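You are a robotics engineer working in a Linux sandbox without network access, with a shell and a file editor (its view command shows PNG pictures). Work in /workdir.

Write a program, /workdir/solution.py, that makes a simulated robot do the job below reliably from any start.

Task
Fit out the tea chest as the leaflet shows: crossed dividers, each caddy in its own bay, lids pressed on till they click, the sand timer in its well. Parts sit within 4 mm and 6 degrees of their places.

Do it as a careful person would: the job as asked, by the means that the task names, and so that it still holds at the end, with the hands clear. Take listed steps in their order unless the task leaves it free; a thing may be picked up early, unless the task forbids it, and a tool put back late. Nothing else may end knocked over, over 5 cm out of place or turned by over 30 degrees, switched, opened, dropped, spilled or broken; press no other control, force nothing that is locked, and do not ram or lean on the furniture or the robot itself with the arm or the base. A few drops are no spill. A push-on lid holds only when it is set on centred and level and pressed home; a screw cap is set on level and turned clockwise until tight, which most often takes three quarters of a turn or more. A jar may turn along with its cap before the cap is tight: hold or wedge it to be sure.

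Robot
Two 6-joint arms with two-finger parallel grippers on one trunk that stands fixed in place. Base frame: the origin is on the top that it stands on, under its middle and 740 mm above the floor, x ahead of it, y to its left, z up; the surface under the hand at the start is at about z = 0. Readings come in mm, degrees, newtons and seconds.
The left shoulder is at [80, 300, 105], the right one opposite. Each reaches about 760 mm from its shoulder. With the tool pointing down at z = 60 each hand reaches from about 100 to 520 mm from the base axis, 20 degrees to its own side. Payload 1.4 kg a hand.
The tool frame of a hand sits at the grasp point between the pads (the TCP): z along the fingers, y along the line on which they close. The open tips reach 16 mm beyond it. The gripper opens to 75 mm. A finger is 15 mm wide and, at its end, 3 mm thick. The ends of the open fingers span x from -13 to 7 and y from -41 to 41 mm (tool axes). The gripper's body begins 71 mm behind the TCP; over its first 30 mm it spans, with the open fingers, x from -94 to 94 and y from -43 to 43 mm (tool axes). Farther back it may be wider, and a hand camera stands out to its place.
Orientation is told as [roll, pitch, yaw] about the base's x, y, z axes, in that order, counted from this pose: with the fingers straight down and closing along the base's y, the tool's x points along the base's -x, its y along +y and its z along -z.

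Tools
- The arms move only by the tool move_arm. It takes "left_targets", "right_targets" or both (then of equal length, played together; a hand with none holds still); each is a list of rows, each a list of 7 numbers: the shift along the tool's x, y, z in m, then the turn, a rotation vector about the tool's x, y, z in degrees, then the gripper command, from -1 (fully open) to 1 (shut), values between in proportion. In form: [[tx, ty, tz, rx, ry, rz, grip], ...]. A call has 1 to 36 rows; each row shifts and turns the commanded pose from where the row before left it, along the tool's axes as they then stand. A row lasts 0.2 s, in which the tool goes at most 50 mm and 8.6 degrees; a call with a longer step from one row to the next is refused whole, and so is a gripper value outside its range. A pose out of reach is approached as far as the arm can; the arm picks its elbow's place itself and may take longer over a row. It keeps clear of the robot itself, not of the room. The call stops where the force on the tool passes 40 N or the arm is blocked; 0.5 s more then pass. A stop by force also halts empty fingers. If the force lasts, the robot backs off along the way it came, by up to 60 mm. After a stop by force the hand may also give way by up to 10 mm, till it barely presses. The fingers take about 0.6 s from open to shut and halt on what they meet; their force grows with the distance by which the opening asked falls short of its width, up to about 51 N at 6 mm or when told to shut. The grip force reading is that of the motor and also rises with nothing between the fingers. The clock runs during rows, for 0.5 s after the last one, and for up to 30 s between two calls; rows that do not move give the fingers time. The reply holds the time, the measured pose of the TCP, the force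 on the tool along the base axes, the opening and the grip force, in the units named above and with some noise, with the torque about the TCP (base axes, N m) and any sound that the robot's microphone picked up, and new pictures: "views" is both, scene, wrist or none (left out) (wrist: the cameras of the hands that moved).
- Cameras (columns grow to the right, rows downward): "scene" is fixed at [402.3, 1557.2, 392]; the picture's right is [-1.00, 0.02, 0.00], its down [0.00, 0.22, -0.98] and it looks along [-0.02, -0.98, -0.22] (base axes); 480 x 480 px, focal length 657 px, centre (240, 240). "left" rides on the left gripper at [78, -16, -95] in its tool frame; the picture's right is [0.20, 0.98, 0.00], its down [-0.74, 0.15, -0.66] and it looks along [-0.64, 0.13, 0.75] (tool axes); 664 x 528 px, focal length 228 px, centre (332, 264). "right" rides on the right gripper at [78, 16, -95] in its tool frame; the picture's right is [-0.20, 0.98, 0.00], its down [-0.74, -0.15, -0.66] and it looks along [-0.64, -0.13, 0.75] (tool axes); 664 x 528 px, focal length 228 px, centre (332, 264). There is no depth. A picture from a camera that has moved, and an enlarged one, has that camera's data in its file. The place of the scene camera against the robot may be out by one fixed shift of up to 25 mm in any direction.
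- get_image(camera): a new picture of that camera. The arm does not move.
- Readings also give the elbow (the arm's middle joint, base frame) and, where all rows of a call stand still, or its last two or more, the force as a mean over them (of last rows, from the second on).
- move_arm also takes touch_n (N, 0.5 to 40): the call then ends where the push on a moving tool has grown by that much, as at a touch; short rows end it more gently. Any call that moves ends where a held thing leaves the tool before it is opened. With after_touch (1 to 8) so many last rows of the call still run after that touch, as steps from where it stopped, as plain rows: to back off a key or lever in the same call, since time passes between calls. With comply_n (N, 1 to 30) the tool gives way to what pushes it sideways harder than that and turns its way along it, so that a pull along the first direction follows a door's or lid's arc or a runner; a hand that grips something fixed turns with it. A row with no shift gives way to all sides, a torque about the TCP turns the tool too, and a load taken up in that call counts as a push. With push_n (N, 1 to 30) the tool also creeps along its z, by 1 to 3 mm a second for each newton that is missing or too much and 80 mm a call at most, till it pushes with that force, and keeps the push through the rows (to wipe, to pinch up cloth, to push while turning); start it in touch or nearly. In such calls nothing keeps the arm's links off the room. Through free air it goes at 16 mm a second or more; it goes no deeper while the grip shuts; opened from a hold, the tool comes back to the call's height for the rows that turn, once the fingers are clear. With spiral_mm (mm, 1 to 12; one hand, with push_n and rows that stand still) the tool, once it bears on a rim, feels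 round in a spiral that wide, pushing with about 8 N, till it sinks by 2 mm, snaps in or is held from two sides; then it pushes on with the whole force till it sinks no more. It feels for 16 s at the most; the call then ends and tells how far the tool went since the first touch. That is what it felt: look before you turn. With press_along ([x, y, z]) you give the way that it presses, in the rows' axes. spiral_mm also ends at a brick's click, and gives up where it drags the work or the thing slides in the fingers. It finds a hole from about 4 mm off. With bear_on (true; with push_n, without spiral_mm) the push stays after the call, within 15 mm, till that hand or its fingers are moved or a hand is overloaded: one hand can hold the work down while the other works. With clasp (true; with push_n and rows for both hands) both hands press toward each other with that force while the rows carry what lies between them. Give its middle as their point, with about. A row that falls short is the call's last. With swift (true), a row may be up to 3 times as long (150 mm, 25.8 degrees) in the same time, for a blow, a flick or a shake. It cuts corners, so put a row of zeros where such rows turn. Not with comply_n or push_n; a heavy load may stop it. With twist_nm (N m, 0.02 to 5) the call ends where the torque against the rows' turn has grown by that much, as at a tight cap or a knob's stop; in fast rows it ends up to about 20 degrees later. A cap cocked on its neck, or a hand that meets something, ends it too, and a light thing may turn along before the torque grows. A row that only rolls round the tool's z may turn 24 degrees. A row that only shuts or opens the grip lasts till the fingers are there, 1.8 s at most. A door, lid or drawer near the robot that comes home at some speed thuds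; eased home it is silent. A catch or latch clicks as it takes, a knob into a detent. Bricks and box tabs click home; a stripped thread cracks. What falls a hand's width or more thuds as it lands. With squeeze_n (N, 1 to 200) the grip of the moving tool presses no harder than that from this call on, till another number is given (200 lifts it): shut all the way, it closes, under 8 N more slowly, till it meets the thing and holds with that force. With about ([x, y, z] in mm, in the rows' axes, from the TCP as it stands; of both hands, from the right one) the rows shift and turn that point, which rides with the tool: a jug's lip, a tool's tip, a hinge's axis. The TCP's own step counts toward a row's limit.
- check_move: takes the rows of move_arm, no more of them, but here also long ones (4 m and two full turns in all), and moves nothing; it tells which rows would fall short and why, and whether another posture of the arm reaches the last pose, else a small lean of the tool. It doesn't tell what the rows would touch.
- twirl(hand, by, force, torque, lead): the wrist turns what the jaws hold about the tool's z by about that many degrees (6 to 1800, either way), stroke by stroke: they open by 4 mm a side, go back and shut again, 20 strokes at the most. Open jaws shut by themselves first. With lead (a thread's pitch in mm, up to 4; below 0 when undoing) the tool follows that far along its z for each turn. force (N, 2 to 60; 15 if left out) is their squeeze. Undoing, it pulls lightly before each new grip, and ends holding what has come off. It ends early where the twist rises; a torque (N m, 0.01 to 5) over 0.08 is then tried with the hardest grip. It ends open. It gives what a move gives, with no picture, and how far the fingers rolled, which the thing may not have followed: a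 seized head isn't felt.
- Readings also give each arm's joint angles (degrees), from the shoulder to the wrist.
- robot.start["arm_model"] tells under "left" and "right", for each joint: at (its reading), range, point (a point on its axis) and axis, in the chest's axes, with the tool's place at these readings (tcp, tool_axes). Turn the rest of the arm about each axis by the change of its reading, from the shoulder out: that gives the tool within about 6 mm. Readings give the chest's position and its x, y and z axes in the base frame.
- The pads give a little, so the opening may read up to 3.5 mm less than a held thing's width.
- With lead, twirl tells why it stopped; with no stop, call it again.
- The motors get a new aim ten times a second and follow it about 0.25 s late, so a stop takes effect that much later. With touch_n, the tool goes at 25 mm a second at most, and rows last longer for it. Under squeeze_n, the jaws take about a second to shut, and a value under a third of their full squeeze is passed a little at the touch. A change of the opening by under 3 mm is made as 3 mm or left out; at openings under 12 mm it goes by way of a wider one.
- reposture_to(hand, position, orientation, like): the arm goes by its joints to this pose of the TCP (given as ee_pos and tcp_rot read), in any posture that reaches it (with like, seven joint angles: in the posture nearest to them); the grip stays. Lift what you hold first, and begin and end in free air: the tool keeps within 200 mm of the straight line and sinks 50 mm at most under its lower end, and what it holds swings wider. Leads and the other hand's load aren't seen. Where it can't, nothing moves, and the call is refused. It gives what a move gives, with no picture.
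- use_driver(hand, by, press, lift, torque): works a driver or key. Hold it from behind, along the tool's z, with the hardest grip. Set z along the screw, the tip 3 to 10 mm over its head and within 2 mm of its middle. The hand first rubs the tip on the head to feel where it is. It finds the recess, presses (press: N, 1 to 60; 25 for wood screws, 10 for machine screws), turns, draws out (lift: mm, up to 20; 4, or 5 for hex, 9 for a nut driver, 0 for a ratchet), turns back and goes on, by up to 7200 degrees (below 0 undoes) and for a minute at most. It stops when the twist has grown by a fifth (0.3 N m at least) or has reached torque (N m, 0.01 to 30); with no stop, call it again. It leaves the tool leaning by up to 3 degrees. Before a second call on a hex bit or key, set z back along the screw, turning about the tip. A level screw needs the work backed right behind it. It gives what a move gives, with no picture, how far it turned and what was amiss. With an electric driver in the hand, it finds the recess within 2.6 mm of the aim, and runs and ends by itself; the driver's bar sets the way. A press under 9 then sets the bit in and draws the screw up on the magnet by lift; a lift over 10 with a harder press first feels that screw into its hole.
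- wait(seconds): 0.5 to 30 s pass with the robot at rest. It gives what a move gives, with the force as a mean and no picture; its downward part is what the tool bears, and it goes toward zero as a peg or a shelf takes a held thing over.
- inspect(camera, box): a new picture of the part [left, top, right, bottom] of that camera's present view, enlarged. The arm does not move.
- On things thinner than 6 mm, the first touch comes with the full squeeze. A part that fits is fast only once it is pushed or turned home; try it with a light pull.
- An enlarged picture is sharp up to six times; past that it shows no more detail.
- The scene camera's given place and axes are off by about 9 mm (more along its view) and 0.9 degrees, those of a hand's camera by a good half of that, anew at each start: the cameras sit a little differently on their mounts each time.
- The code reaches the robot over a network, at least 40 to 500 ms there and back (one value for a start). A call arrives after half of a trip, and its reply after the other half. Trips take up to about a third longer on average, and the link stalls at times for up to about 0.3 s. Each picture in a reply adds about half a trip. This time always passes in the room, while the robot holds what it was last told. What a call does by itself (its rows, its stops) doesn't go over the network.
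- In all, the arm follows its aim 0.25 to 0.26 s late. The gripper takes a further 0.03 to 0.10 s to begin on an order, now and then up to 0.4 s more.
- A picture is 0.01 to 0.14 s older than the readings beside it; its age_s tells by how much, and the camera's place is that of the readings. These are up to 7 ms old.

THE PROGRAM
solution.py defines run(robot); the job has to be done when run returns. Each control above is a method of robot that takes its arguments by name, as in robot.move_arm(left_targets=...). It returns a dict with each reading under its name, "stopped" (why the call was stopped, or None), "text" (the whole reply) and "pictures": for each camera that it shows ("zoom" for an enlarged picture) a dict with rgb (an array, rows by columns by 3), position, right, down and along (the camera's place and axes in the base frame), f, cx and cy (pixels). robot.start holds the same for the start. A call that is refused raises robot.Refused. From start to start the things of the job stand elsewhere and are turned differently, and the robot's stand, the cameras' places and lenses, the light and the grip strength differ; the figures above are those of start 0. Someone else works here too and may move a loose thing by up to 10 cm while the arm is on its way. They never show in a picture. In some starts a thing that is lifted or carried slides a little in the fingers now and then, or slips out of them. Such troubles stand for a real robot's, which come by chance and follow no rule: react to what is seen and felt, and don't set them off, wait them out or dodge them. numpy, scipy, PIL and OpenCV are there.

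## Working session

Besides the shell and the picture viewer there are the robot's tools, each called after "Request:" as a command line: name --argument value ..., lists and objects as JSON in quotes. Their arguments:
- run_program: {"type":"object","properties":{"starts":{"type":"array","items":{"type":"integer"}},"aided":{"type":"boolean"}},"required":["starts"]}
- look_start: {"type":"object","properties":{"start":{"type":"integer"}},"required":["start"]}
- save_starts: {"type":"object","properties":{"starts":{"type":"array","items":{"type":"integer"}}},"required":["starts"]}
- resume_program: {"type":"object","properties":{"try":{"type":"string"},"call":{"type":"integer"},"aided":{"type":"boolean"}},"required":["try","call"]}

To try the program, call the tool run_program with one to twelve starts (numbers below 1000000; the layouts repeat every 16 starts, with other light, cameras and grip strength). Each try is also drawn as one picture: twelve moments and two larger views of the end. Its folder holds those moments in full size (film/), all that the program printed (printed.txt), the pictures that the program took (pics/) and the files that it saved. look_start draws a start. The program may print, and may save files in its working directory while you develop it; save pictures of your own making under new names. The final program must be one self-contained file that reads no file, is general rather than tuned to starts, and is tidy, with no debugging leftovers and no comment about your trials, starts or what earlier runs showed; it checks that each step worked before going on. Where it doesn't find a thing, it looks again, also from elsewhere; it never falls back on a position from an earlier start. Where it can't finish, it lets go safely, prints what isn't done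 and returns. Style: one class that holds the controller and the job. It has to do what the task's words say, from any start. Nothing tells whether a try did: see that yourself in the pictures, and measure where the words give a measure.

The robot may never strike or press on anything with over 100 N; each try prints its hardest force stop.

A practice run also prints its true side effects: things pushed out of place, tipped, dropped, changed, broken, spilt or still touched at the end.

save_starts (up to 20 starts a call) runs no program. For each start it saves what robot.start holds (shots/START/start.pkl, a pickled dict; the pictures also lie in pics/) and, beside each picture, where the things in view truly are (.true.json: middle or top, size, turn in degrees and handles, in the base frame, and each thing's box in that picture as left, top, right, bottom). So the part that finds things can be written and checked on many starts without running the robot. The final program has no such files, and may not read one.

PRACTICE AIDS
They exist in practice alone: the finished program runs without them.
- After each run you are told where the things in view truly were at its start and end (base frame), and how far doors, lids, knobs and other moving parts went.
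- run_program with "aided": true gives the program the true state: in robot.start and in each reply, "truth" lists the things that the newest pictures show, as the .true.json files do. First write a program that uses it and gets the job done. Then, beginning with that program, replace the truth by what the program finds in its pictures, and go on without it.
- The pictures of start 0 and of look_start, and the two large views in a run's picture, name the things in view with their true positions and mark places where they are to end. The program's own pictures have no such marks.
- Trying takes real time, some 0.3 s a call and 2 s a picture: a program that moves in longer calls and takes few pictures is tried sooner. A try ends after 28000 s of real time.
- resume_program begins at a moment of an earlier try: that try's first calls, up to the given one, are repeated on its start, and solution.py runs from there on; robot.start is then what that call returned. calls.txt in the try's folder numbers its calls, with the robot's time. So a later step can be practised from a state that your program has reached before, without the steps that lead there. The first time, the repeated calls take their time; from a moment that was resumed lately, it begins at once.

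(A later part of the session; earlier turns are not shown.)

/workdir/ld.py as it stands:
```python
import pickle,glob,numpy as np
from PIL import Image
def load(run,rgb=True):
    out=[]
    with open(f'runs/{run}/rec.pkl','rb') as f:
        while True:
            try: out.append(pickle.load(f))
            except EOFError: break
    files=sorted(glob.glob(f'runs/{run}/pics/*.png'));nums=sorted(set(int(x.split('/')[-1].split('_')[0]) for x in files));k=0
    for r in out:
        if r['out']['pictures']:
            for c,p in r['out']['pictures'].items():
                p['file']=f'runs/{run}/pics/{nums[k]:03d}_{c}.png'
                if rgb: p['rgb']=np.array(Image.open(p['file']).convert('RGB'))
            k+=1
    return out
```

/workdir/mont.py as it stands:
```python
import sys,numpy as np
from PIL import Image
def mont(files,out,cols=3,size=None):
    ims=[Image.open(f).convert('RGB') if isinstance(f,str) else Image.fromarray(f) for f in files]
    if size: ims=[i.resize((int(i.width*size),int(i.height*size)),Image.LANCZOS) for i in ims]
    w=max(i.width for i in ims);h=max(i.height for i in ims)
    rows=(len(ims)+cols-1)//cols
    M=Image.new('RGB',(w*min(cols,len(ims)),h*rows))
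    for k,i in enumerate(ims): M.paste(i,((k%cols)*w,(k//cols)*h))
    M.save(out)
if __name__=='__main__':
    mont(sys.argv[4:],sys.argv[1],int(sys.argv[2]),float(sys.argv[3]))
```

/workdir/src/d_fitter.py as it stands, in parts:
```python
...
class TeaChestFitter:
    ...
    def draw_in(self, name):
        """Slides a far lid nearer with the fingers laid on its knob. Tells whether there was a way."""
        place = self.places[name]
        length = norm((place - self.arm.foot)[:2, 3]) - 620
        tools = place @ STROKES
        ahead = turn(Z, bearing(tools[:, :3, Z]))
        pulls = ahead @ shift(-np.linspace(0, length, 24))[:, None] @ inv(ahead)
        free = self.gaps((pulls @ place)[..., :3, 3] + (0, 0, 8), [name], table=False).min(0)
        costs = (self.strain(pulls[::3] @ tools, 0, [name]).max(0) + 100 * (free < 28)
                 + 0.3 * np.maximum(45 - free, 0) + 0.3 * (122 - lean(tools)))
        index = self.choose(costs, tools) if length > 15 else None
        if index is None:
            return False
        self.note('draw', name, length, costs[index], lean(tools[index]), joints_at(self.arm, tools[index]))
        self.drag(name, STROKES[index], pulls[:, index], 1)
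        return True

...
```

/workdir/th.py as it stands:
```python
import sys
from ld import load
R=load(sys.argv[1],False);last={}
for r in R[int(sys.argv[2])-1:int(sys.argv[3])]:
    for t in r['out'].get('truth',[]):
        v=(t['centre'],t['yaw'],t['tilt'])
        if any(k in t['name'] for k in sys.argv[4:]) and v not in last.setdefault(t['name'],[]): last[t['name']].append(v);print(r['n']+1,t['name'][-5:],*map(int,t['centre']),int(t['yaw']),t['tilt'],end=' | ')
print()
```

```bash
cd /workdir && sed -i 's/pulls\[:, index\], 1)/pulls[:, index])/' src/d_fitter.py; grep -E "label|sits|plan|DROP" runs/031_start9/log.txt | sed 's/ [0-9]*s\]/]/; s/  */ /g' | tail -n +14 | cut -c1-70; ./ex 031_start9 600 640 120; python th.py 031_start9 330 800 caddy | tr '|' '\n' | grep -E " 2[56][0-9] 39[0-9] " | tr '\n' '|'
```

```text
[263] label 76.26 3 [-1.2 -1.2 -2.6 -0.5]
[265] plan yellow caddy 126 0.82 0.43 15
[292] sits yellow caddy [-1.99 -0.7 -0.61 0. 0. 0.13]
[296] label 0.00 122 [ 1.2 -0.5 -2.1 54. ]
[299] label 80.87 3 [ 0. 1.7 -2.5 -0.5]
[301] plan green caddy 123 1.23 0.44 15
[315] DROP green caddy [381.51 111.8 196.05]
[329] label 20.00 2 [-0.2 -2. -0.7 -1. ]
[331] plan blue caddy 129 0.74 1.03 15
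[348] label 100.59 2 [-0.4 1.5 -0.2 -0. ]
[350] plan red caddy 125 0.62 0.15 15
[364] DROP red caddy [222.96 244.49 202.04]
[378] label 0.00 122 [ 0.6 -0.2 -1.4 -20. ]
[381] label 59.69 3 [-1.9 -1.3 -1.6 -0.5]
[383] plan blue caddy 130 2.27 1.84 15
[411] sits blue caddy [-0.54 -1.19 -0.84 0. 0. -0.05]
[467] label 0.00 123 [ 0.8 -0.8 -2.1 -24.5]
[470] label 3.12 5 [ 0.3 1.9 -3.2 1.5]
[472] plan red caddy 81 2.65 1.26 0
[499] sits red caddy [ 1.05 -2.24 -0.6 0. 0. -0.37]
[555] label 25.23 2 [ 0.7 -1. -2.1 0. ]
[557] plan green caddy 123 2.55 0.44 15
[583] sits green caddy [-1.75 -1.84 -0.08 0. 0. 0.16]
[585] plan lid 2 120 0.01 0.08 15
[600] DROP lid 2 [283.86 347.1 159.36]
[796] plan sand timer 120 0.05 0.08 15
[810] DROP sand timer [305.57 193.38 205.85]
[818] plan sand timer 120 0.42 0.08 15
[844] sits sand timer [-2.1 0.46 1.06 0. 0. -0.12]
[600] DROP lid 2 [283.86 347.1 159.36]
[601] TROUBLE Missing('the lid 2 is not where it was')
[606] examine lid 2 0.11 0.00 1.00 0.00 [511. 371. 13.] 1.69
[608] find lid 2 18 | b0.45 q0.98 c0.53 [ 2. -0.2 0.8 81. ] | b0.17 q0.42 c0.41 [-19.2 -8.8 16.2 100.4]
[611] examine lid 2 0.52 0.88 0.63 63.96 [415. 438. 8.] 16.53
[614] examine lid 2 0.39 0.79 0.83 10.11 [418. 443. 16.] 21.40
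[617] examine lid 2 0.95 1.00 0.44 0.00 [639. 594. 13.] 18.72
[619] find lid 2 36 | b0.40 q0.90 c0.62 [ 2.9 2.2 -0.5 81. ] | b0.13 q0.54 c0.52 [ -38.3 -2.2 55. -121.8]
[622] examine lid 2 0.55 0.49 0.92 139.36 [350. 363. 10.] 14.29
[625] examine lid 2 0.30 0.26 1.00 90.92 [356. 373. 25.] 25.97
[628] examine lid 2 0.69 0.75 0.67 132.34 [356. 360. 17.] 12.68
[630] find lid 2 36 | b0.44 q0.86 c0.72 [ 3.7 0.6 -0.9 -76. ] | b0.43 q0.80 c0.59 [-11.4 -17. 56.2 78.1]
[633] examine lid 2 0.85 0.95 0.59 0.00 [700. 402. 11.] 12.70
[636] examine lid 2 0.81 0.91 0.62 130.26 [359. 366. 11.] 67.90
[636] verdict 1.00
[639] examine lid 2 0.68 0.49 0.95 133.47 [358. 363. 11.] 2.84
 487 caddy 260 394 97 -71 3 | 488 caddy 261 394 97 -71 3 | 490 caddy 261 395 98 -71 0 | 492 caddy 261 396 95 -71 0 | 493 caddy 260 396 92 -71 0 | 494 caddy 260 397 86 -71 0 | 495 caddy 261 396 81 -71 0 | 496 caddy 259 395 46 -71 0 |
```

```bash
cd /workdir && grep -E "^\[(21[0-9]|22[0-8]) " runs/031_start8/log.txt | sed 's/ [0-9]*s\]/]/; s/  */ /g' | cut -c1-100 | tail -22; grep -n "DROP lid" runs/031_start8/log.txt; grep examine runs/031_start8/log.txt | grep "lid 1" | sed 's/ [0-9]*s\]/]/; s/  */ /g' | grep -E "\[3[789][0-9]\. (9|10|11)" | head -5
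```

```text
[211] plan blue caddy 113 1.39 1.63 8
[213] fit blue caddy q0.94 c0.61 sh1.00 [ 0.7 -2.2 -0.2 0.2 -0.1 -0. ]
[214] fit green caddy q0.96 c0.52 sh0.40 [1.9 0.5 1.8 0.1 0.1 0. ]
[214] fit blue caddy q0.80 c0.64 sh1.00 [-0. -0.5 -1.1 0. 0.1 0. ]
[214] fit chest q0.90 c0.74 sh0.61 [-0.5 0. 0.2 -0. -0. 0.1]
[216] fit blue caddy q0.95 c0.65 sh1.00 [ 0.4 -0.4 -0. 0.2 -0.2 -0. ]
[218] fit blue caddy q0.95 c0.66 sh1.00 [-0.5 -0.2 0.3 0.2 -0.2 -0. ]
[220] fit blue caddy q0.97 c0.69 sh1.00 [-0.1 0.3 0.6 0.1 -0. -0. ]
[222] closed 48.50 [ 1.08 0.39 0.9 -0.56 0.3 0.27]
[224] fit blue caddy q0.99 c0.70 sh0.88 [-0.2 0.5 -0.3 0. 0.2 -0. ]
[226] fit chest q0.88 c0.91 sh0.57 [ 0.8 1.7 0.3 0.2 -0. 0.2]
[227] fit blue caddy q0.44 c0.47 sh0.67 [-0.6 0.3 -0. -0. 0.6 0. ]
[227] fit blue caddy q0.59 c0.61 sh0.67 [ 1.2 0.1 2.2 -0.9 19.3 0.1]
[227] fit blue caddy q0.48 c0.57 sh0.69 [ 2.3 0.3 -0.3 -0.2 2.2 0. ]
[227] fit blue caddy q0.49 c0.58 sh0.69 [ 0.2 0.3 -7.6 -0.2 4.6 0. ]
[227] TROUBLE Setback('the blue caddy is not seen in the fingers')
[228] rest 0 [120.1 80.2] 9.63
543:[553 107s] DROP lid 1 [260.29  84.82 160.9 ]
[567] examine lid 1 0.87 0.95 0.14 7.78 [393. 97. 25.] 23.31
[570] examine lid 1 0.28 0.26 1.00 23.74 [393. 102. 57.] 44.43
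[575] examine lid 1 0.55 0.89 0.50 91.24 [390. 104. 27.] 23.50
[581] examine lid 1 0.56 0.86 0.43 89.31 [389. 103. 26.] 21.48
[603] examine lid 1 0.43 0.67 0.65 154.54 [376. 102. 44.] 75.21
```

```bash
cd /workdir && python th.py 031_start9 600 640 lid;  python th.py 031_start8 553 600 lid; python - <<'E'
from ld import load
from mont import mont
F=[]
for run,n in (('031_start9',470),('031_start9',628),('031_start9',639),('031_start8',227),('031_start8',575),('031_start9',611)):
    F.append(list(load(run,False)[n-1]['out']['pictures'].values())[0]['file'])
mont(F,'v/a.png',3,0.55)
E
```

```text
600 y lid 358 364 15 -158 140 | 600 y lid 420 440 14 -81 0 | 600 y lid 639 591 14 -117 0 | 600 y lid 700 402 14 76 0 | 601 y lid 356 362 14 -163 134 | 
553 y lid 607 406 14 84 0 | 553 y lid 556 326 14 121 0 | 553 y lid 287 28 90 -154 0 | 553 y lid 386 106 31 -92 180 | 
```

View /workdir/v/a.png

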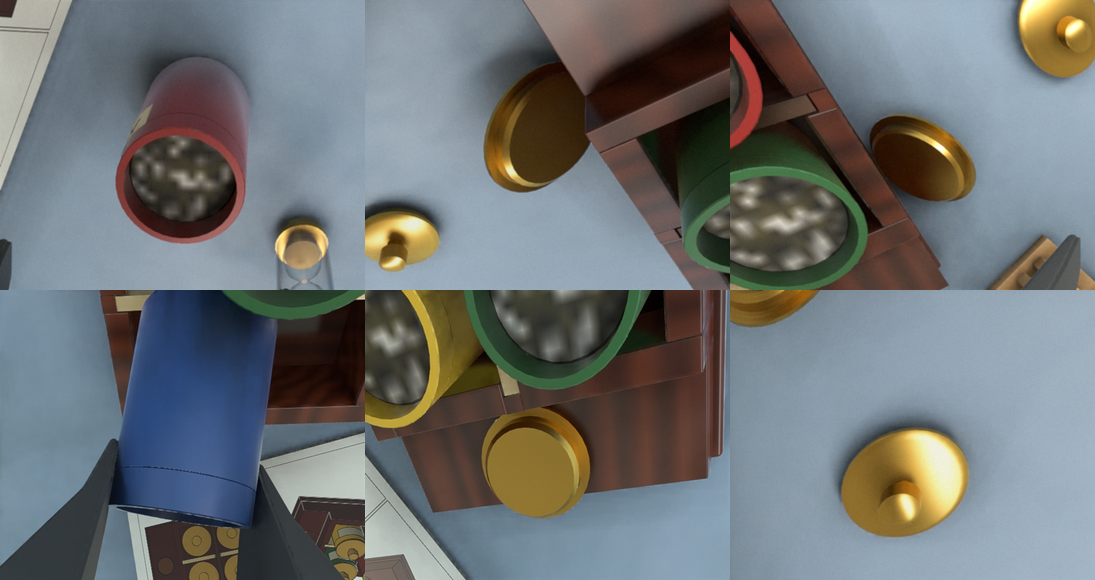

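```bash
cd /workdir && ls && wc -l src/* && cat build.py dev.py ed.py && cat src/a_geometry.py src/b_shapes.py
```

```text
build.py
cal.pkl
col.pkl
dev.py
dev0.py
dv.py
e1.py
e10.py
e11.py
e12.py
e13.py
e2.py
e3.py
e4.py
e5.py
e6.py
e7.py
e8.py
e9.py
ed.py
ex
fit.py
fits.py
fl
fric.py
kin.py
kin2.py
kin3.py
kin4.py
kin5.pkl
kin5.py
kin6.py
kin7.py
lathefit.py
ld.py
lg
maps.py
mont.py
moves.py
p1.py
p2.py
pics
plan.py
pr.py
pr2.py
press.py
rec.py
replay.py
rng
rp
runs
shots
slides.py
slips.py
solution.py
src
src_ctx2
src_ctx4
start0
t1.py
t2.py
t3.py
t4.py
t5.py
t6.py
t7.py
t8.py
th.py
tr.py
trace.py
truth.py
v
vis0.py
wig
x1.py
x2.py
x3.py
x4.py
x5.py
x6.py
yaw.py
  136 src/a_geometry.py
  228 src/b_shapes.py
  284 src/c_vision.py
 1152 src/d_fitter.py
 1800 total
import sys,glob
s='\n\n'.join(open(f).read().rstrip('\n')+'\n' for f in sorted(glob.glob('src/*.py')))
open('fit.py','w').write(s)
for f in sys.argv[1:]: s+='\n\n'+(open(f).read() if f.endswith('.py') else f)
open('solution.py','w').write(s)
import pickle, time
class Rec:
    def __init__(s,robot):
        s.r=robot;s.start=robot.start;s.Refused=robot.Refused;s.f=open('rec.pkl','wb');s.n=0;s.tag=None
        s.put('start',{},robot.start)
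    def put(s,name,k,o):
        o=dict(o);o['pictures']={c:{a:b for a,b in p.items() if a!='rgb'} for c,p in o.get('pictures',{}).items()}
        pickle.dump(dict(n=s.n,name=name,args=k,out=o,tag=s.tag),s.f);s.f.flush();s.n+=1
    def __getattr__(s,name):
        def f(**k):
            o=getattr(s.r,name)(**k);s.put(name,k,o);return o
        return f
np.set_printoptions(suppress=True,linewidth=200,precision=2)
def true_places(T):
    out={};lids=0
    for t in T:
        n=t['name'];P=shift(*t['centre'][:2],t['foot_top_z'][0])@turn(Z,t['yaw'])
        k={'tea chest':'chest','divider stand':'stand','caddy lid':'lid','tea caddy':'caddy'}.get(n,n)
        if k=='chest':P=P@shift(-22.5)
        if k=='stand':P=P@turn(Z,90)
        out.setdefault(k,[]).append(P)
    return out
class Dev(TeaChestFitter):
    def __init__(s,robot):
        super().__init__(robot);s.logf=open('log.txt','w');s.fitf=open('fits.pkl','wb');s.t0=time.process_time()
    def note(s,*a):
        print(f'[{s.robot.n} {time.process_time()-s.t0:.0f}s]',*[f'{x:.2f}' if isinstance(x,(float,np.floating)) else x for x in a],file=s.logf,flush=True)
    def err(s,name,P):
        k='lid' if name in LIDS else 'caddy' if name in CADDIES else name
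        c=true_places(s.robot.truths).get(k)
        if not c: return None
        T=min(c,key=lambda T:norm(T[:3,3]-P[:3,3]));return np.r_[P[:3,3]-T[:3,3],wrapped(heading(P)-heading(T))].round(1)
    def report(s,name,R):
        R=sorted(R,key=lambda f:-f.belief);E=[s.err(name,f.pose) for f in R]
        bad=[(f,e) for f,e in zip(R,E) if e is None or norm(e[:2])>20 or(not s.shapes[name].drums and abs(e[3])>10)]
        R and s.note('find',name,len(R),*[f'| b{f.belief:.2f} q{f.quality:.2f} c{f.colour:.2f} {e}' for f,e in list(zip(R,E))[:1]+bad[:1]])
    verbose=False
    def fit(s,view,name,pose,pivot,spread):
        f=super().fit(view,name,pose,pivot,spread)
        if s.verbose:
            pickle.dump(dict(n=getattr(view,'n',s.robot.n),name=name,pose=pose,pivot=pivot,spread=spread,camera=view.camera,mount=s.arm.mount,gains=s.arm.gains,opening=s.opening(),places=s.places,load=s.load,hold=s.hold,out=f.pose,quality=f.quality,arm=s.arm.name),s.fitf);s.fitf.flush()
            s.note(' fit',name,f'q{f.quality:.2f} c{f.colour:.2f} sh{f.share:.2f}',to_step(inv(pivot)@f.pose@inv(pose)@pivot).round(1))
            if not hasattr(view,'im'): view.im=np.clip(view.rgb*1.4,0,255).astype('u1')[...,::-1].copy();view.n=s.robot.n
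            if f.share:
                for a in pixels_of(view,f.edges.points): cv2.circle(view.im,(int(a[0]+.5),int(a[1]+.5)),1,(0,255,0) if name!=s.load else (255,0,255),-1)
            cv2.imwrite(f'o{view.n:04d}.jpg',view.im)
        return f
    def send(s,aims,**k):
        r=super().send(aims,**k)
        x={a:b for a,b in s.reply.items() if a not in s.robot.start and 'mean force' not in a and 'joints allow' not in a and 'stopped' not in a}
        if x or (s.reply['stopped'] and 'as much as was asked' not in s.reply['stopped']): s.note('REPLY',s.reply['stopped'],x)
        return r
    def reaches(s,tool):
        r=super().reaches(tool)
        if not r: s.note('unreachable',joints_at(s.arm,tool).round())
        return r
    def survey(s):
        super().survey();s.verbose=True
        s.note('misfit',s.misfit);s.note('errors',*s.arm.errors);s.note('chest',s.err('chest',s.places['chest']),'leaflet',s.err('leaflet',s.places['leaflet']))
class Rec2(Rec):
    truths=()
    def put(s,name,k,o):
        s.truths=list(o.get('truth',[]))+[t for t in s.truths if t not in o.get('truth',[])];super().put(name,k,o)
def run(robot):
    import traceback
    d=Dev(Rec2(robot))
    try: d.run()
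    except Exception as e: d.note('CRASH',traceback.format_exc()[-700:])
    d.note('END',len(d.done),d.reply['clock'])
def sub(f,a,b,cnt=1):
    s=open(f).read();assert a in s,(f,a);open(f,'w').write(s.replace(a,b,cnt))
def between(f,a,b,new):
    s=open(f).read();i=s.index(a);j=s.index(b,i) if b else len(s);open(f,'w').write(s[:i]+new+s[j:])
A,B,C,D='src/a_geometry.py','src/b_shapes.py','src/c_vision.py','src/d_fitter.py'
"""Fits out the tea chest: crossed dividers, four caddies, their lids and the sand timer.

Lengths are in mm and angles in degrees. A pose is a 4 x 4 matrix; most helpers also take
stacks of poses. Things are found by matching their known shapes to the hand cameras' pictures.
"""
from contextlib import suppress
from itertools import product
from types import SimpleNamespace

import cv2
import numpy as np
from numpy.linalg import inv, norm
from scipy import ndimage
from scipy.optimize import least_squares
from scipy.spatial import ConvexHull
from scipy.spatial.transform import Rotation

# ---------------------------------------------------------------------------- poses

X, Y, Z = range(3)
DOWN = np.diag([-1.0, 1.0, -1.0, 1.0])


def shift(x=0.0, y=0.0, z=0.0):
    offset = np.stack(np.broadcast_arrays(x, y, z), -1)
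    pose = np.tile(np.eye(4), offset.shape[:-1] + (1, 1))
    pose[..., :3, 3] = offset
    return pose


def turn(axis, angle):
    angle = np.radians(angle)
    pose = np.tile(np.eye(4), np.shape(angle) + (1, 1))
    i, j = (axis + 1) % 3, (axis + 2) % 3
    pose[..., i, i] = pose[..., j, j] = np.cos(angle)
    pose[..., j, i], pose[..., i, j] = np.sin(angle), -np.sin(angle)
    return pose


def to_pose(step):
    """The pose of a shift and a rotation vector."""
    step = np.array(step, float)
    pose = shift(step[..., 0], step[..., 1], step[..., 2])
    spin = Rotation.from_rotvec(step[..., 3:].reshape(-1, 3), degrees=True)
    pose[..., :3, :3] = spin.as_matrix().reshape(step.shape[:-1] + (3, 3))
    return pose


def to_step(pose):
    spin = Rotation.from_matrix(pose[..., :3, :3]).as_rotvec(degrees=True)
    return np.concatenate([pose[..., :3, 3], spin], -1)


def moved(pose, points):
    """Points (n x 3) carried by a pose, or by each pose of a stack."""
    return np.asarray(points) @ np.swapaxes(pose[..., :3, :3], -1, -2) + pose[..., None, :3, 3]


def wrapped(angle):
    return (angle + 180) % 360 - 180


def bearing(vector):
    return np.degrees(np.arctan2(vector[..., Y], vector[..., X]))


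def heading(pose):
    return bearing(pose[..., :3, X])


def lean(pose):
    return np.degrees(np.arccos(np.clip(pose[..., Z, Z], -1, 1)))


def levelled(pose, limit=25.0):
    """The pose set upright, unless it leans by more than the limit."""
    return shift(*pose[:3, 3]) @ turn(Z, heading(pose)) if lean(pose) < limit else pose


def grid(*axes):
    return [values.ravel() for values in np.meshgrid(*axes, indexing="ij")]


# ---------------------------------------------------------------------------- the arms

SHOULDER, UPPER_ARM, FOREARM, ELBOW_CRANK, WRIST = 20.0, 264.0, 252.24, 13.76, 74.0
TCP_OFFSET = np.array([44.0, 0.0, 166.3])
JOINT_AXES = (Z, Y, Y, Y, X, Z)


def link_poses(joints):
    """The poses of the six links and of the tool, in the frame of the arm's foot."""
    q = np.moveaxis(np.asarray(joints, float), -1, 0)
    poses = [turn(Z, q[0])]
    for link in (shift(x=SHOULDER) @ turn(Y, q[1]),
                 shift(z=UPPER_ARM) @ turn(Y, q[2] - ELBOW_CRANK),
                 shift(z=FOREARM) @ turn(Y, q[3] + ELBOW_CRANK - 180),
                 shift(z=-WRIST) @ turn(X, q[4]),
                 turn(Z, q[5]),
                 DOWN @ shift(*TCP_OFFSET)):
        poses.append(poses[-1] @ link)
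    return poses


def joints_for(tool):
    """The inverse of link_poses; the elbow is straight where the pose is too far away."""
    wrist = tool[..., :3, 3] - tool[..., :3, :3] @ TCP_OFFSET
    swing = bearing(wrist)
    rest = turn(Z, -swing) @ tool @ DOWN
    pitch = np.arctan2(rest[..., X, Z], rest[..., Z, Z])
    side = -np.arcsin(np.clip(rest[..., Y, Z], -1, 1))
    roll = np.arctan2(rest[..., Y, X], rest[..., Y, Y])
    out = norm(wrist[..., :2], axis=-1) - SHOULDER + WRIST * np.sin(pitch)
    up = wrist[..., Z] + WRIST * np.cos(pitch)
    cosine = (out ** 2 + up ** 2 - UPPER_ARM ** 2 - FOREARM ** 2) / (2 * UPPER_ARM * FOREARM)
    bend = np.arccos(np.clip(cosine, -1, 1))
    lift = np.arctan2(out, up) - np.arctan2(FOREARM * np.sin(bend), UPPER_ARM + FOREARM * cosine)
    lift, bend, pitch, side, roll = np.degrees([lift, bend, pitch, side, roll])
    bend = bend + ELBOW_CRANK
    return np.stack([swing, lift, bend, pitch + 180 - lift - bend, side, roll], -1)


def jacobian(joints):
    """The tool's shift and turn (rows) for one radian of each joint (columns)."""
    *links, tool = link_poses(joints)
    return np.stack([np.concatenate([np.cross(link[..., :3, axis], (tool - link)[..., :3, 3]),
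                                     link[..., :3, axis]], -1)
                     for link, axis in zip(links, JOINT_AXES)], -1)


def levers(joints):
    """The lever (m) of the hand's weight about each joint."""
    links = link_poses(joints)
    middle = moved(links[5], [(0, 0, -50)])[..., 0, :]
    return np.stack([np.cross(link[..., :3, axis], link[..., :3, 3] - middle)[..., Z]
                     for link, axis in zip(links, JOINT_AXES)], -1) / 1000
# ---------------------------------------------------------------------------- shapes
# A shape is a set of convex, coloured solids and of short edge pieces. An edge piece is a row
# of its middle, its run and a flag that tells if it shows inside the outline too.

def solid(colour, corners):
    corners = np.array(corners, float)
    planes = np.unique(ConvexHull(corners).equations.round(5), axis=0)
    return SimpleNamespace(colour=colour, corners=corners, planes=planes)


def block(colour, xs, ys, zs):
    return solid(colour, list(product(xs, ys, zs)))


def lathe(colour, *profile):
    return solid(colour, np.vstack([ring(r, z, count=24)[:, :3] for r, z in profile]))


def line(*corners, sharp=True, pitch=6.0):
    pieces = []
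    for start, end in zip(np.array(corners[:-1], float), np.array(corners[1:], float)):
        count = max(1, round(norm(end - start) / pitch))
        run = (end - start) / count
        pieces += [[*(start + (k + 0.5) * run), *run, sharp] for k in range(count)]
    return np.array(pieces)


def frame(xs, ys, z, **style):
    return line(*[(xs[i], ys[j], z) for i, j in ((0, 0), (1, 0), (1, 1), (0, 1), (0, 0))], **style)


def ring(radius, z, x=0.0, sharp=True, count=48):
    angle = np.arange(count) * 2 * np.pi / count
    run, same = 2 * np.pi * radius / count, np.ones(count)
    return np.c_[x + radius * np.cos(angle), radius * np.sin(angle), z * same,
                 -run * np.sin(angle), run * np.cos(angle), 0 * same, sharp * same]


def moved_edges(pose, edges):
    return np.c_[moved(pose, edges[:, :3]), edges[:, 3:6] @ pose[:3, :3].T, edges[:, 6]]


def make_shape(solids, edges=(), drums=(), band=2.0, leans=(0,), mark=None):
    """Gathers what is known of a thing's looks.

    drums: the radius, foot and top of round parts. band: how far from the outline colours count.
    leans: those at which it is looked for after a fall. mark: what tells its lower end, as a colour,
    a ring, the share of the ring that has that colour, and the cosines to the axis from which it shows.
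    """
    corners = np.vstack([part.corners for part in solids])
    middle = (corners.min(0) + corners.max(0)) / 2
    return SimpleNamespace(solids=solids, edges=np.vstack([np.zeros((0, 7)), *edges]), drums=drums,
                           band=band, leans=leans, mark=mark, corners=corners, middle=middle,
                           patch=solids[0].corners.mean(0), height=corners[:, Z].max(),
                           radius=norm(corners - middle, axis=1).max())


def leaning(shape, angle):
    """The pose in which the shape leans by that angle and just touches the table."""
    pose = turn(Y, angle) @ shift(z=-shape.middle[Z])
    return shift(z=-moved(pose, shape.corners)[..., Z].min(-1)) @ pose


def joined(shape, other, pose):
    """The shape with another one on it."""
    solids = [solid(part.colour, moved(pose, part.corners)) for part in other.solids]
    return make_shape(shape.solids + solids, [shape.edges, moved_edges(pose, other.edges)],
                      shape.drums, shape.band)


CHEST_FLOOR, CHEST_RIM, WELL_RIM, WELL_X, BAY, DIVIDER_END = 9.0, 52.0, 34.0, 90.0, 29.5, 60.5


def chest_shape():
    outer, inner, end, groove = 67.0, 56.0, 112.0, 3.5
    full, tall = (-outer, outer), (0, CHEST_RIM)
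    plinth = (-outer - 4, end + 4), (-outer - 4, outer + 4)
    solids = [block("mahogany", *plinth, (2.5, 5.5)),
              block("mahogany", (outer, end), full, (0, WELL_RIM))]
    edges = [frame(full, full, CHEST_RIM), ring(14.9, WELL_RIM, x=WELL_X, count=28),
             frame(*plinth, 2.5, sharp=False, pitch=12), frame(*plinth, 5.5, sharp=False, pitch=12),
             line(*[(x, y, WELL_RIM) for x, y in
                    ((outer, outer), (end, outer), (end, -outer), (outer, -outer))])]
    for side in (-1, 1):
        wall = (side * inner, side * outer)
        solids += [block("mahogany", wall, full, tall), block("mahogany", full, wall, tall)]
        edges += [line((x, side * outer, foot), (x, side * outer, top)) for x, foot, top in
                  ((-outer, 10, CHEST_RIM), (outer, WELL_RIM, CHEST_RIM), (end, 10, WELL_RIM))]
        half_wall = np.vstack([
            line((inner, side * 6, CHEST_RIM), (inner, side * inner, CHEST_RIM)),
            line((inner, side * groove, 20), (inner, side * groove, 48))])
        edges += [moved_edges(turn(Z, angle), half_wall) for angle in (0, 90, 180, 270)]
    return make_shape(solids, edges, band=5.0)


def divider_shape(colour, slot_on_top):
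    long, thick, tall, slot = DIVIDER_END, (-3.0, 3.0), 43.0, 3.5
    mouth, back = (tall, 0.0) if slot_on_top else (0.0, tall)
    solids = [block(colour, (-long, long), thick, (back, tall / 2))]
    edges = [line((-long, y, back), (long, y, back), pitch=5) for y in thick]
    for side in (-1, 1):
        near, far = side * slot, side * long
        solids.append(block(colour, (near, far), thick, (0, tall)))
        edges += [line((near, y, tall / 2), (near, y, mouth), (far, y, mouth), (far, y, back),
                       pitch=4) for y in thick]
        edges += [line((far, -2, z), (far, 2, z), pitch=2) for z in (0, tall)]
    return make_shape(solids, edges)


def stand_shape():
    plate = (-45, 45), (-50, 50)
    solids = [block("wood", *plate, (0, 8))]
    edges = [frame(*plate, 8), frame(*plate, 0, sharp=False)]
    for y in (-33.5, -18.5, 18.5, 33.5):
        solids.append(block("wood", (-40, 40), (y - 4, y + 4), (0, 20)))
        edges.append(frame((-40, 40), (y - 4, y + 4), 20, pitch=10))
    return make_shape(solids, edges, band=3.0)


def caddy_shape(colour):
    return make_shape([lathe(colour, (23.1, 0), (25.1, 2), (25.1, 73.5), (24.7, 74))],
                      [ring(22, 74), ring(24.7, 74), ring(25.1, 2, sharp=False), ring(23.1, 0)], [(25.1, 2, 73.5)],
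                      leans=(0, 25, 58, 90, 122, 180), mark=(colour, ring(15, 0), 0.78, (-1, -0.52)))


def lid_shape():
    brim, plug = ((25, 7), (25, 9), (18, 11.3), (5, 13)), ((20.3, 0), (21.7, 3), (21.7, 7))
    knob, neck = ((8, 17), (8, 26), (7, 27), (2, 28)), ((5, 10), (5, 18))
    return make_shape([lathe("yellow", *profile) for profile in (brim, plug, knob, neck)],
                      [ring(*brim[1]), ring(*brim[0], sharp=False), ring(*plug[0]),
                       ring(*knob[0], count=20), ring(*knob[1], count=20), ring(*knob[2], sharp=False, count=16)],
                      [(8, 17, 26)], leans=(0, 25, 60, 95, 135))


def timer_shape():
    return make_shape([lathe("yellow", (14, 69), (14, 78)), lathe("yellow", (13, 0), (14, 1), (14, 8.2)),
                       lathe("glass", (13.5, 8.2), (13.5, 69))],
                      [ring(14, z, sharp=z > 1, count=32) for z in (78, 69, 8.2, 1)],
                      [(14, 1, 8.2), (14, 69, 78)],
                      leans=(0, 30, 60, 90, 120), mark=("ink", ring(4, 19), 0.4, (-0.7, 0.7)))


def leaflet_shape():
    board = [(x, y, z) for x in (-210, 210) for y, z in ((-96, 2), (-94, 0), (45, 265), (47, 264))]
    prop = [(x, y, z) for x in (-170, 170) for y, z in ((-85, 0), (97, 0), (30, 215))]
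    return make_shape([solid("paper", board), solid("paper", prop)],
                      [line(board[0], board[4], board[6], board[2], board[0], pitch=15)], band=6.0)


# Cuts through a finger: the depth, the back edge, the inner and the outer face.
FINGER = np.array([(16, -5.1, 0, 2.8), (-10.9, -27.8, 0.4, 7.6), (-45, -66, 0.4, 21.8), (-68, -97, 0.4, 23)])
FINGER_FRONT = 6.6


def hand_shape(opening):
    """The fingers and the gripper's body, in the tool frame."""
    solids = [block("black", (-94, 4), (-44, 44), (-100, -60)),
              block("black", (-74, -14), (-30, 30), (-200, -100))]
    edges = []
    for side in (-1, 1):
        cuts = [[(x, side * (opening / 2 + y), z) for x in (FINGER_FRONT, back) for y in faces]
                for z, back, *faces in FINGER]
        solids += [solid("black", lower + upper) for lower, upper in zip(cuts, cuts[1:])]
        edges += [line(*[cut[k] for cut in cuts[:count]], sharp=False, pitch=4)
                  for k, count in ((0, 2), (1, 3), (2, 2))]
        edges += [line(cuts[0][0], cuts[0][k], sharp=False, pitch=pitch) for k, pitch in ((1, 1), (2, 3))]
    return make_shape(solids, edges)


def finger_points(opening):
    """Points on the fingers' faces, closest together at the tips."""
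    depth, part, face, side = grid((16, 11, 5, -2, -11, -22, -34, -45, -68), (0, 0.3, 0.65, 1),
                                   (0, 1), (-1, 1))
    back, thick = (np.interp(-depth, -FINGER[:, 0], FINGER[:, column]) for column in (1, 3))
    return np.c_[back + part * (FINGER_FRONT - back), side * (opening / 2 + face * thick), depth]


def robot_shape(idle_side):
    """The camera mast, the arms' feet and the arm that stays folded."""
    mast = [(x - 0.47 * z, y, z) for x in (-12, 30) for y in (-18, 18) for z in (30, 700)]
    solids = [lathe("black", (48, 0), (48, 35), (30, 75)), solid("black", mast),
              block("black", (-38, 38), (-36, 36), (0, 95))]
    solids += [block("black", (15, 105), (y - 45, y + 45), (0, 140)) for y in (-300, 300)]
    idle = (idle_side * 250, idle_side * 350)
    solids += [block("black", (-110, 110), idle, (100, 400)), block("black", (0, 290), idle, (215, 520))]
    return make_shape(solids)


COLOURS = ("red", "green", "blue", "yellow")
DIVIDERS = ("pale divider", "dark divider")
CADDIES = tuple(f"{colour} caddy" for colour in COLOURS)
LIDS = tuple(f"lid {number}" for number in range(1, 5))
TIMER = "sand timer"
IN_STAND = {"pale divider": shift(0, 26, 8), "dark divider": shift(0, -26, 8)}
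SHAPES = {"chest": chest_shape(), "stand": stand_shape(), "leaflet": leaflet_shape(), TIMER: timer_shape(),
          "pale divider": divider_shape("wood", True), "dark divider": divider_shape("walnut", False),
          **{name: caddy_shape(colour) for name, colour in zip(CADDIES, COLOURS)},
          **dict.fromkeys(LIDS, lid_shape())}
WALL = make_shape([block("paper", (-1500, 1500), (120, 900), (0, 900))])


def cast(shape, eye, rays, grown=0.0):
    """Where rays from the eye enter each solid, in ray lengths; infinite where they miss."""
    entries = []
    for part in shape.solids:
        height = part.planes[:, :3] @ eye + part.planes[:, 3] - grown
        rate = rays @ part.planes[:, :3].T
        crossing = -height / np.where(rate == 0, 1e-12, rate)
        enter = np.where(rate < 0, crossing, 0).max(1)
        leave = np.where(rate >= 0, crossing, np.inf).min(1)
        entries.append(np.where(enter < leave, enter, np.inf))
    return np.array(entries)


def boxed(points, corners, margin):
    """Which points lie within the margin of the corners' bounding box."""
    return ((points > corners.min(0) - margin) & (points < corners.max(0) + margin)).all(1)


def distance(shape, pose, points, cap=80.0):
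    """How far points are from a shape at least (capped); below zero inside it."""
    local = moved(inv(pose), points.reshape(-1, 3))
    gaps = np.full(len(local), cap)
    near = np.flatnonzero(boxed(local, shape.corners, cap))
    for part in shape.solids:
        close = near[boxed(local[near], part.corners, cap)]
        gaps[close] = np.minimum(gaps[close], (part.planes[:, :3] @ local[close].T + part.planes[:, 3:]).max(0))
    return gaps.reshape(points.shape[:-1])
```

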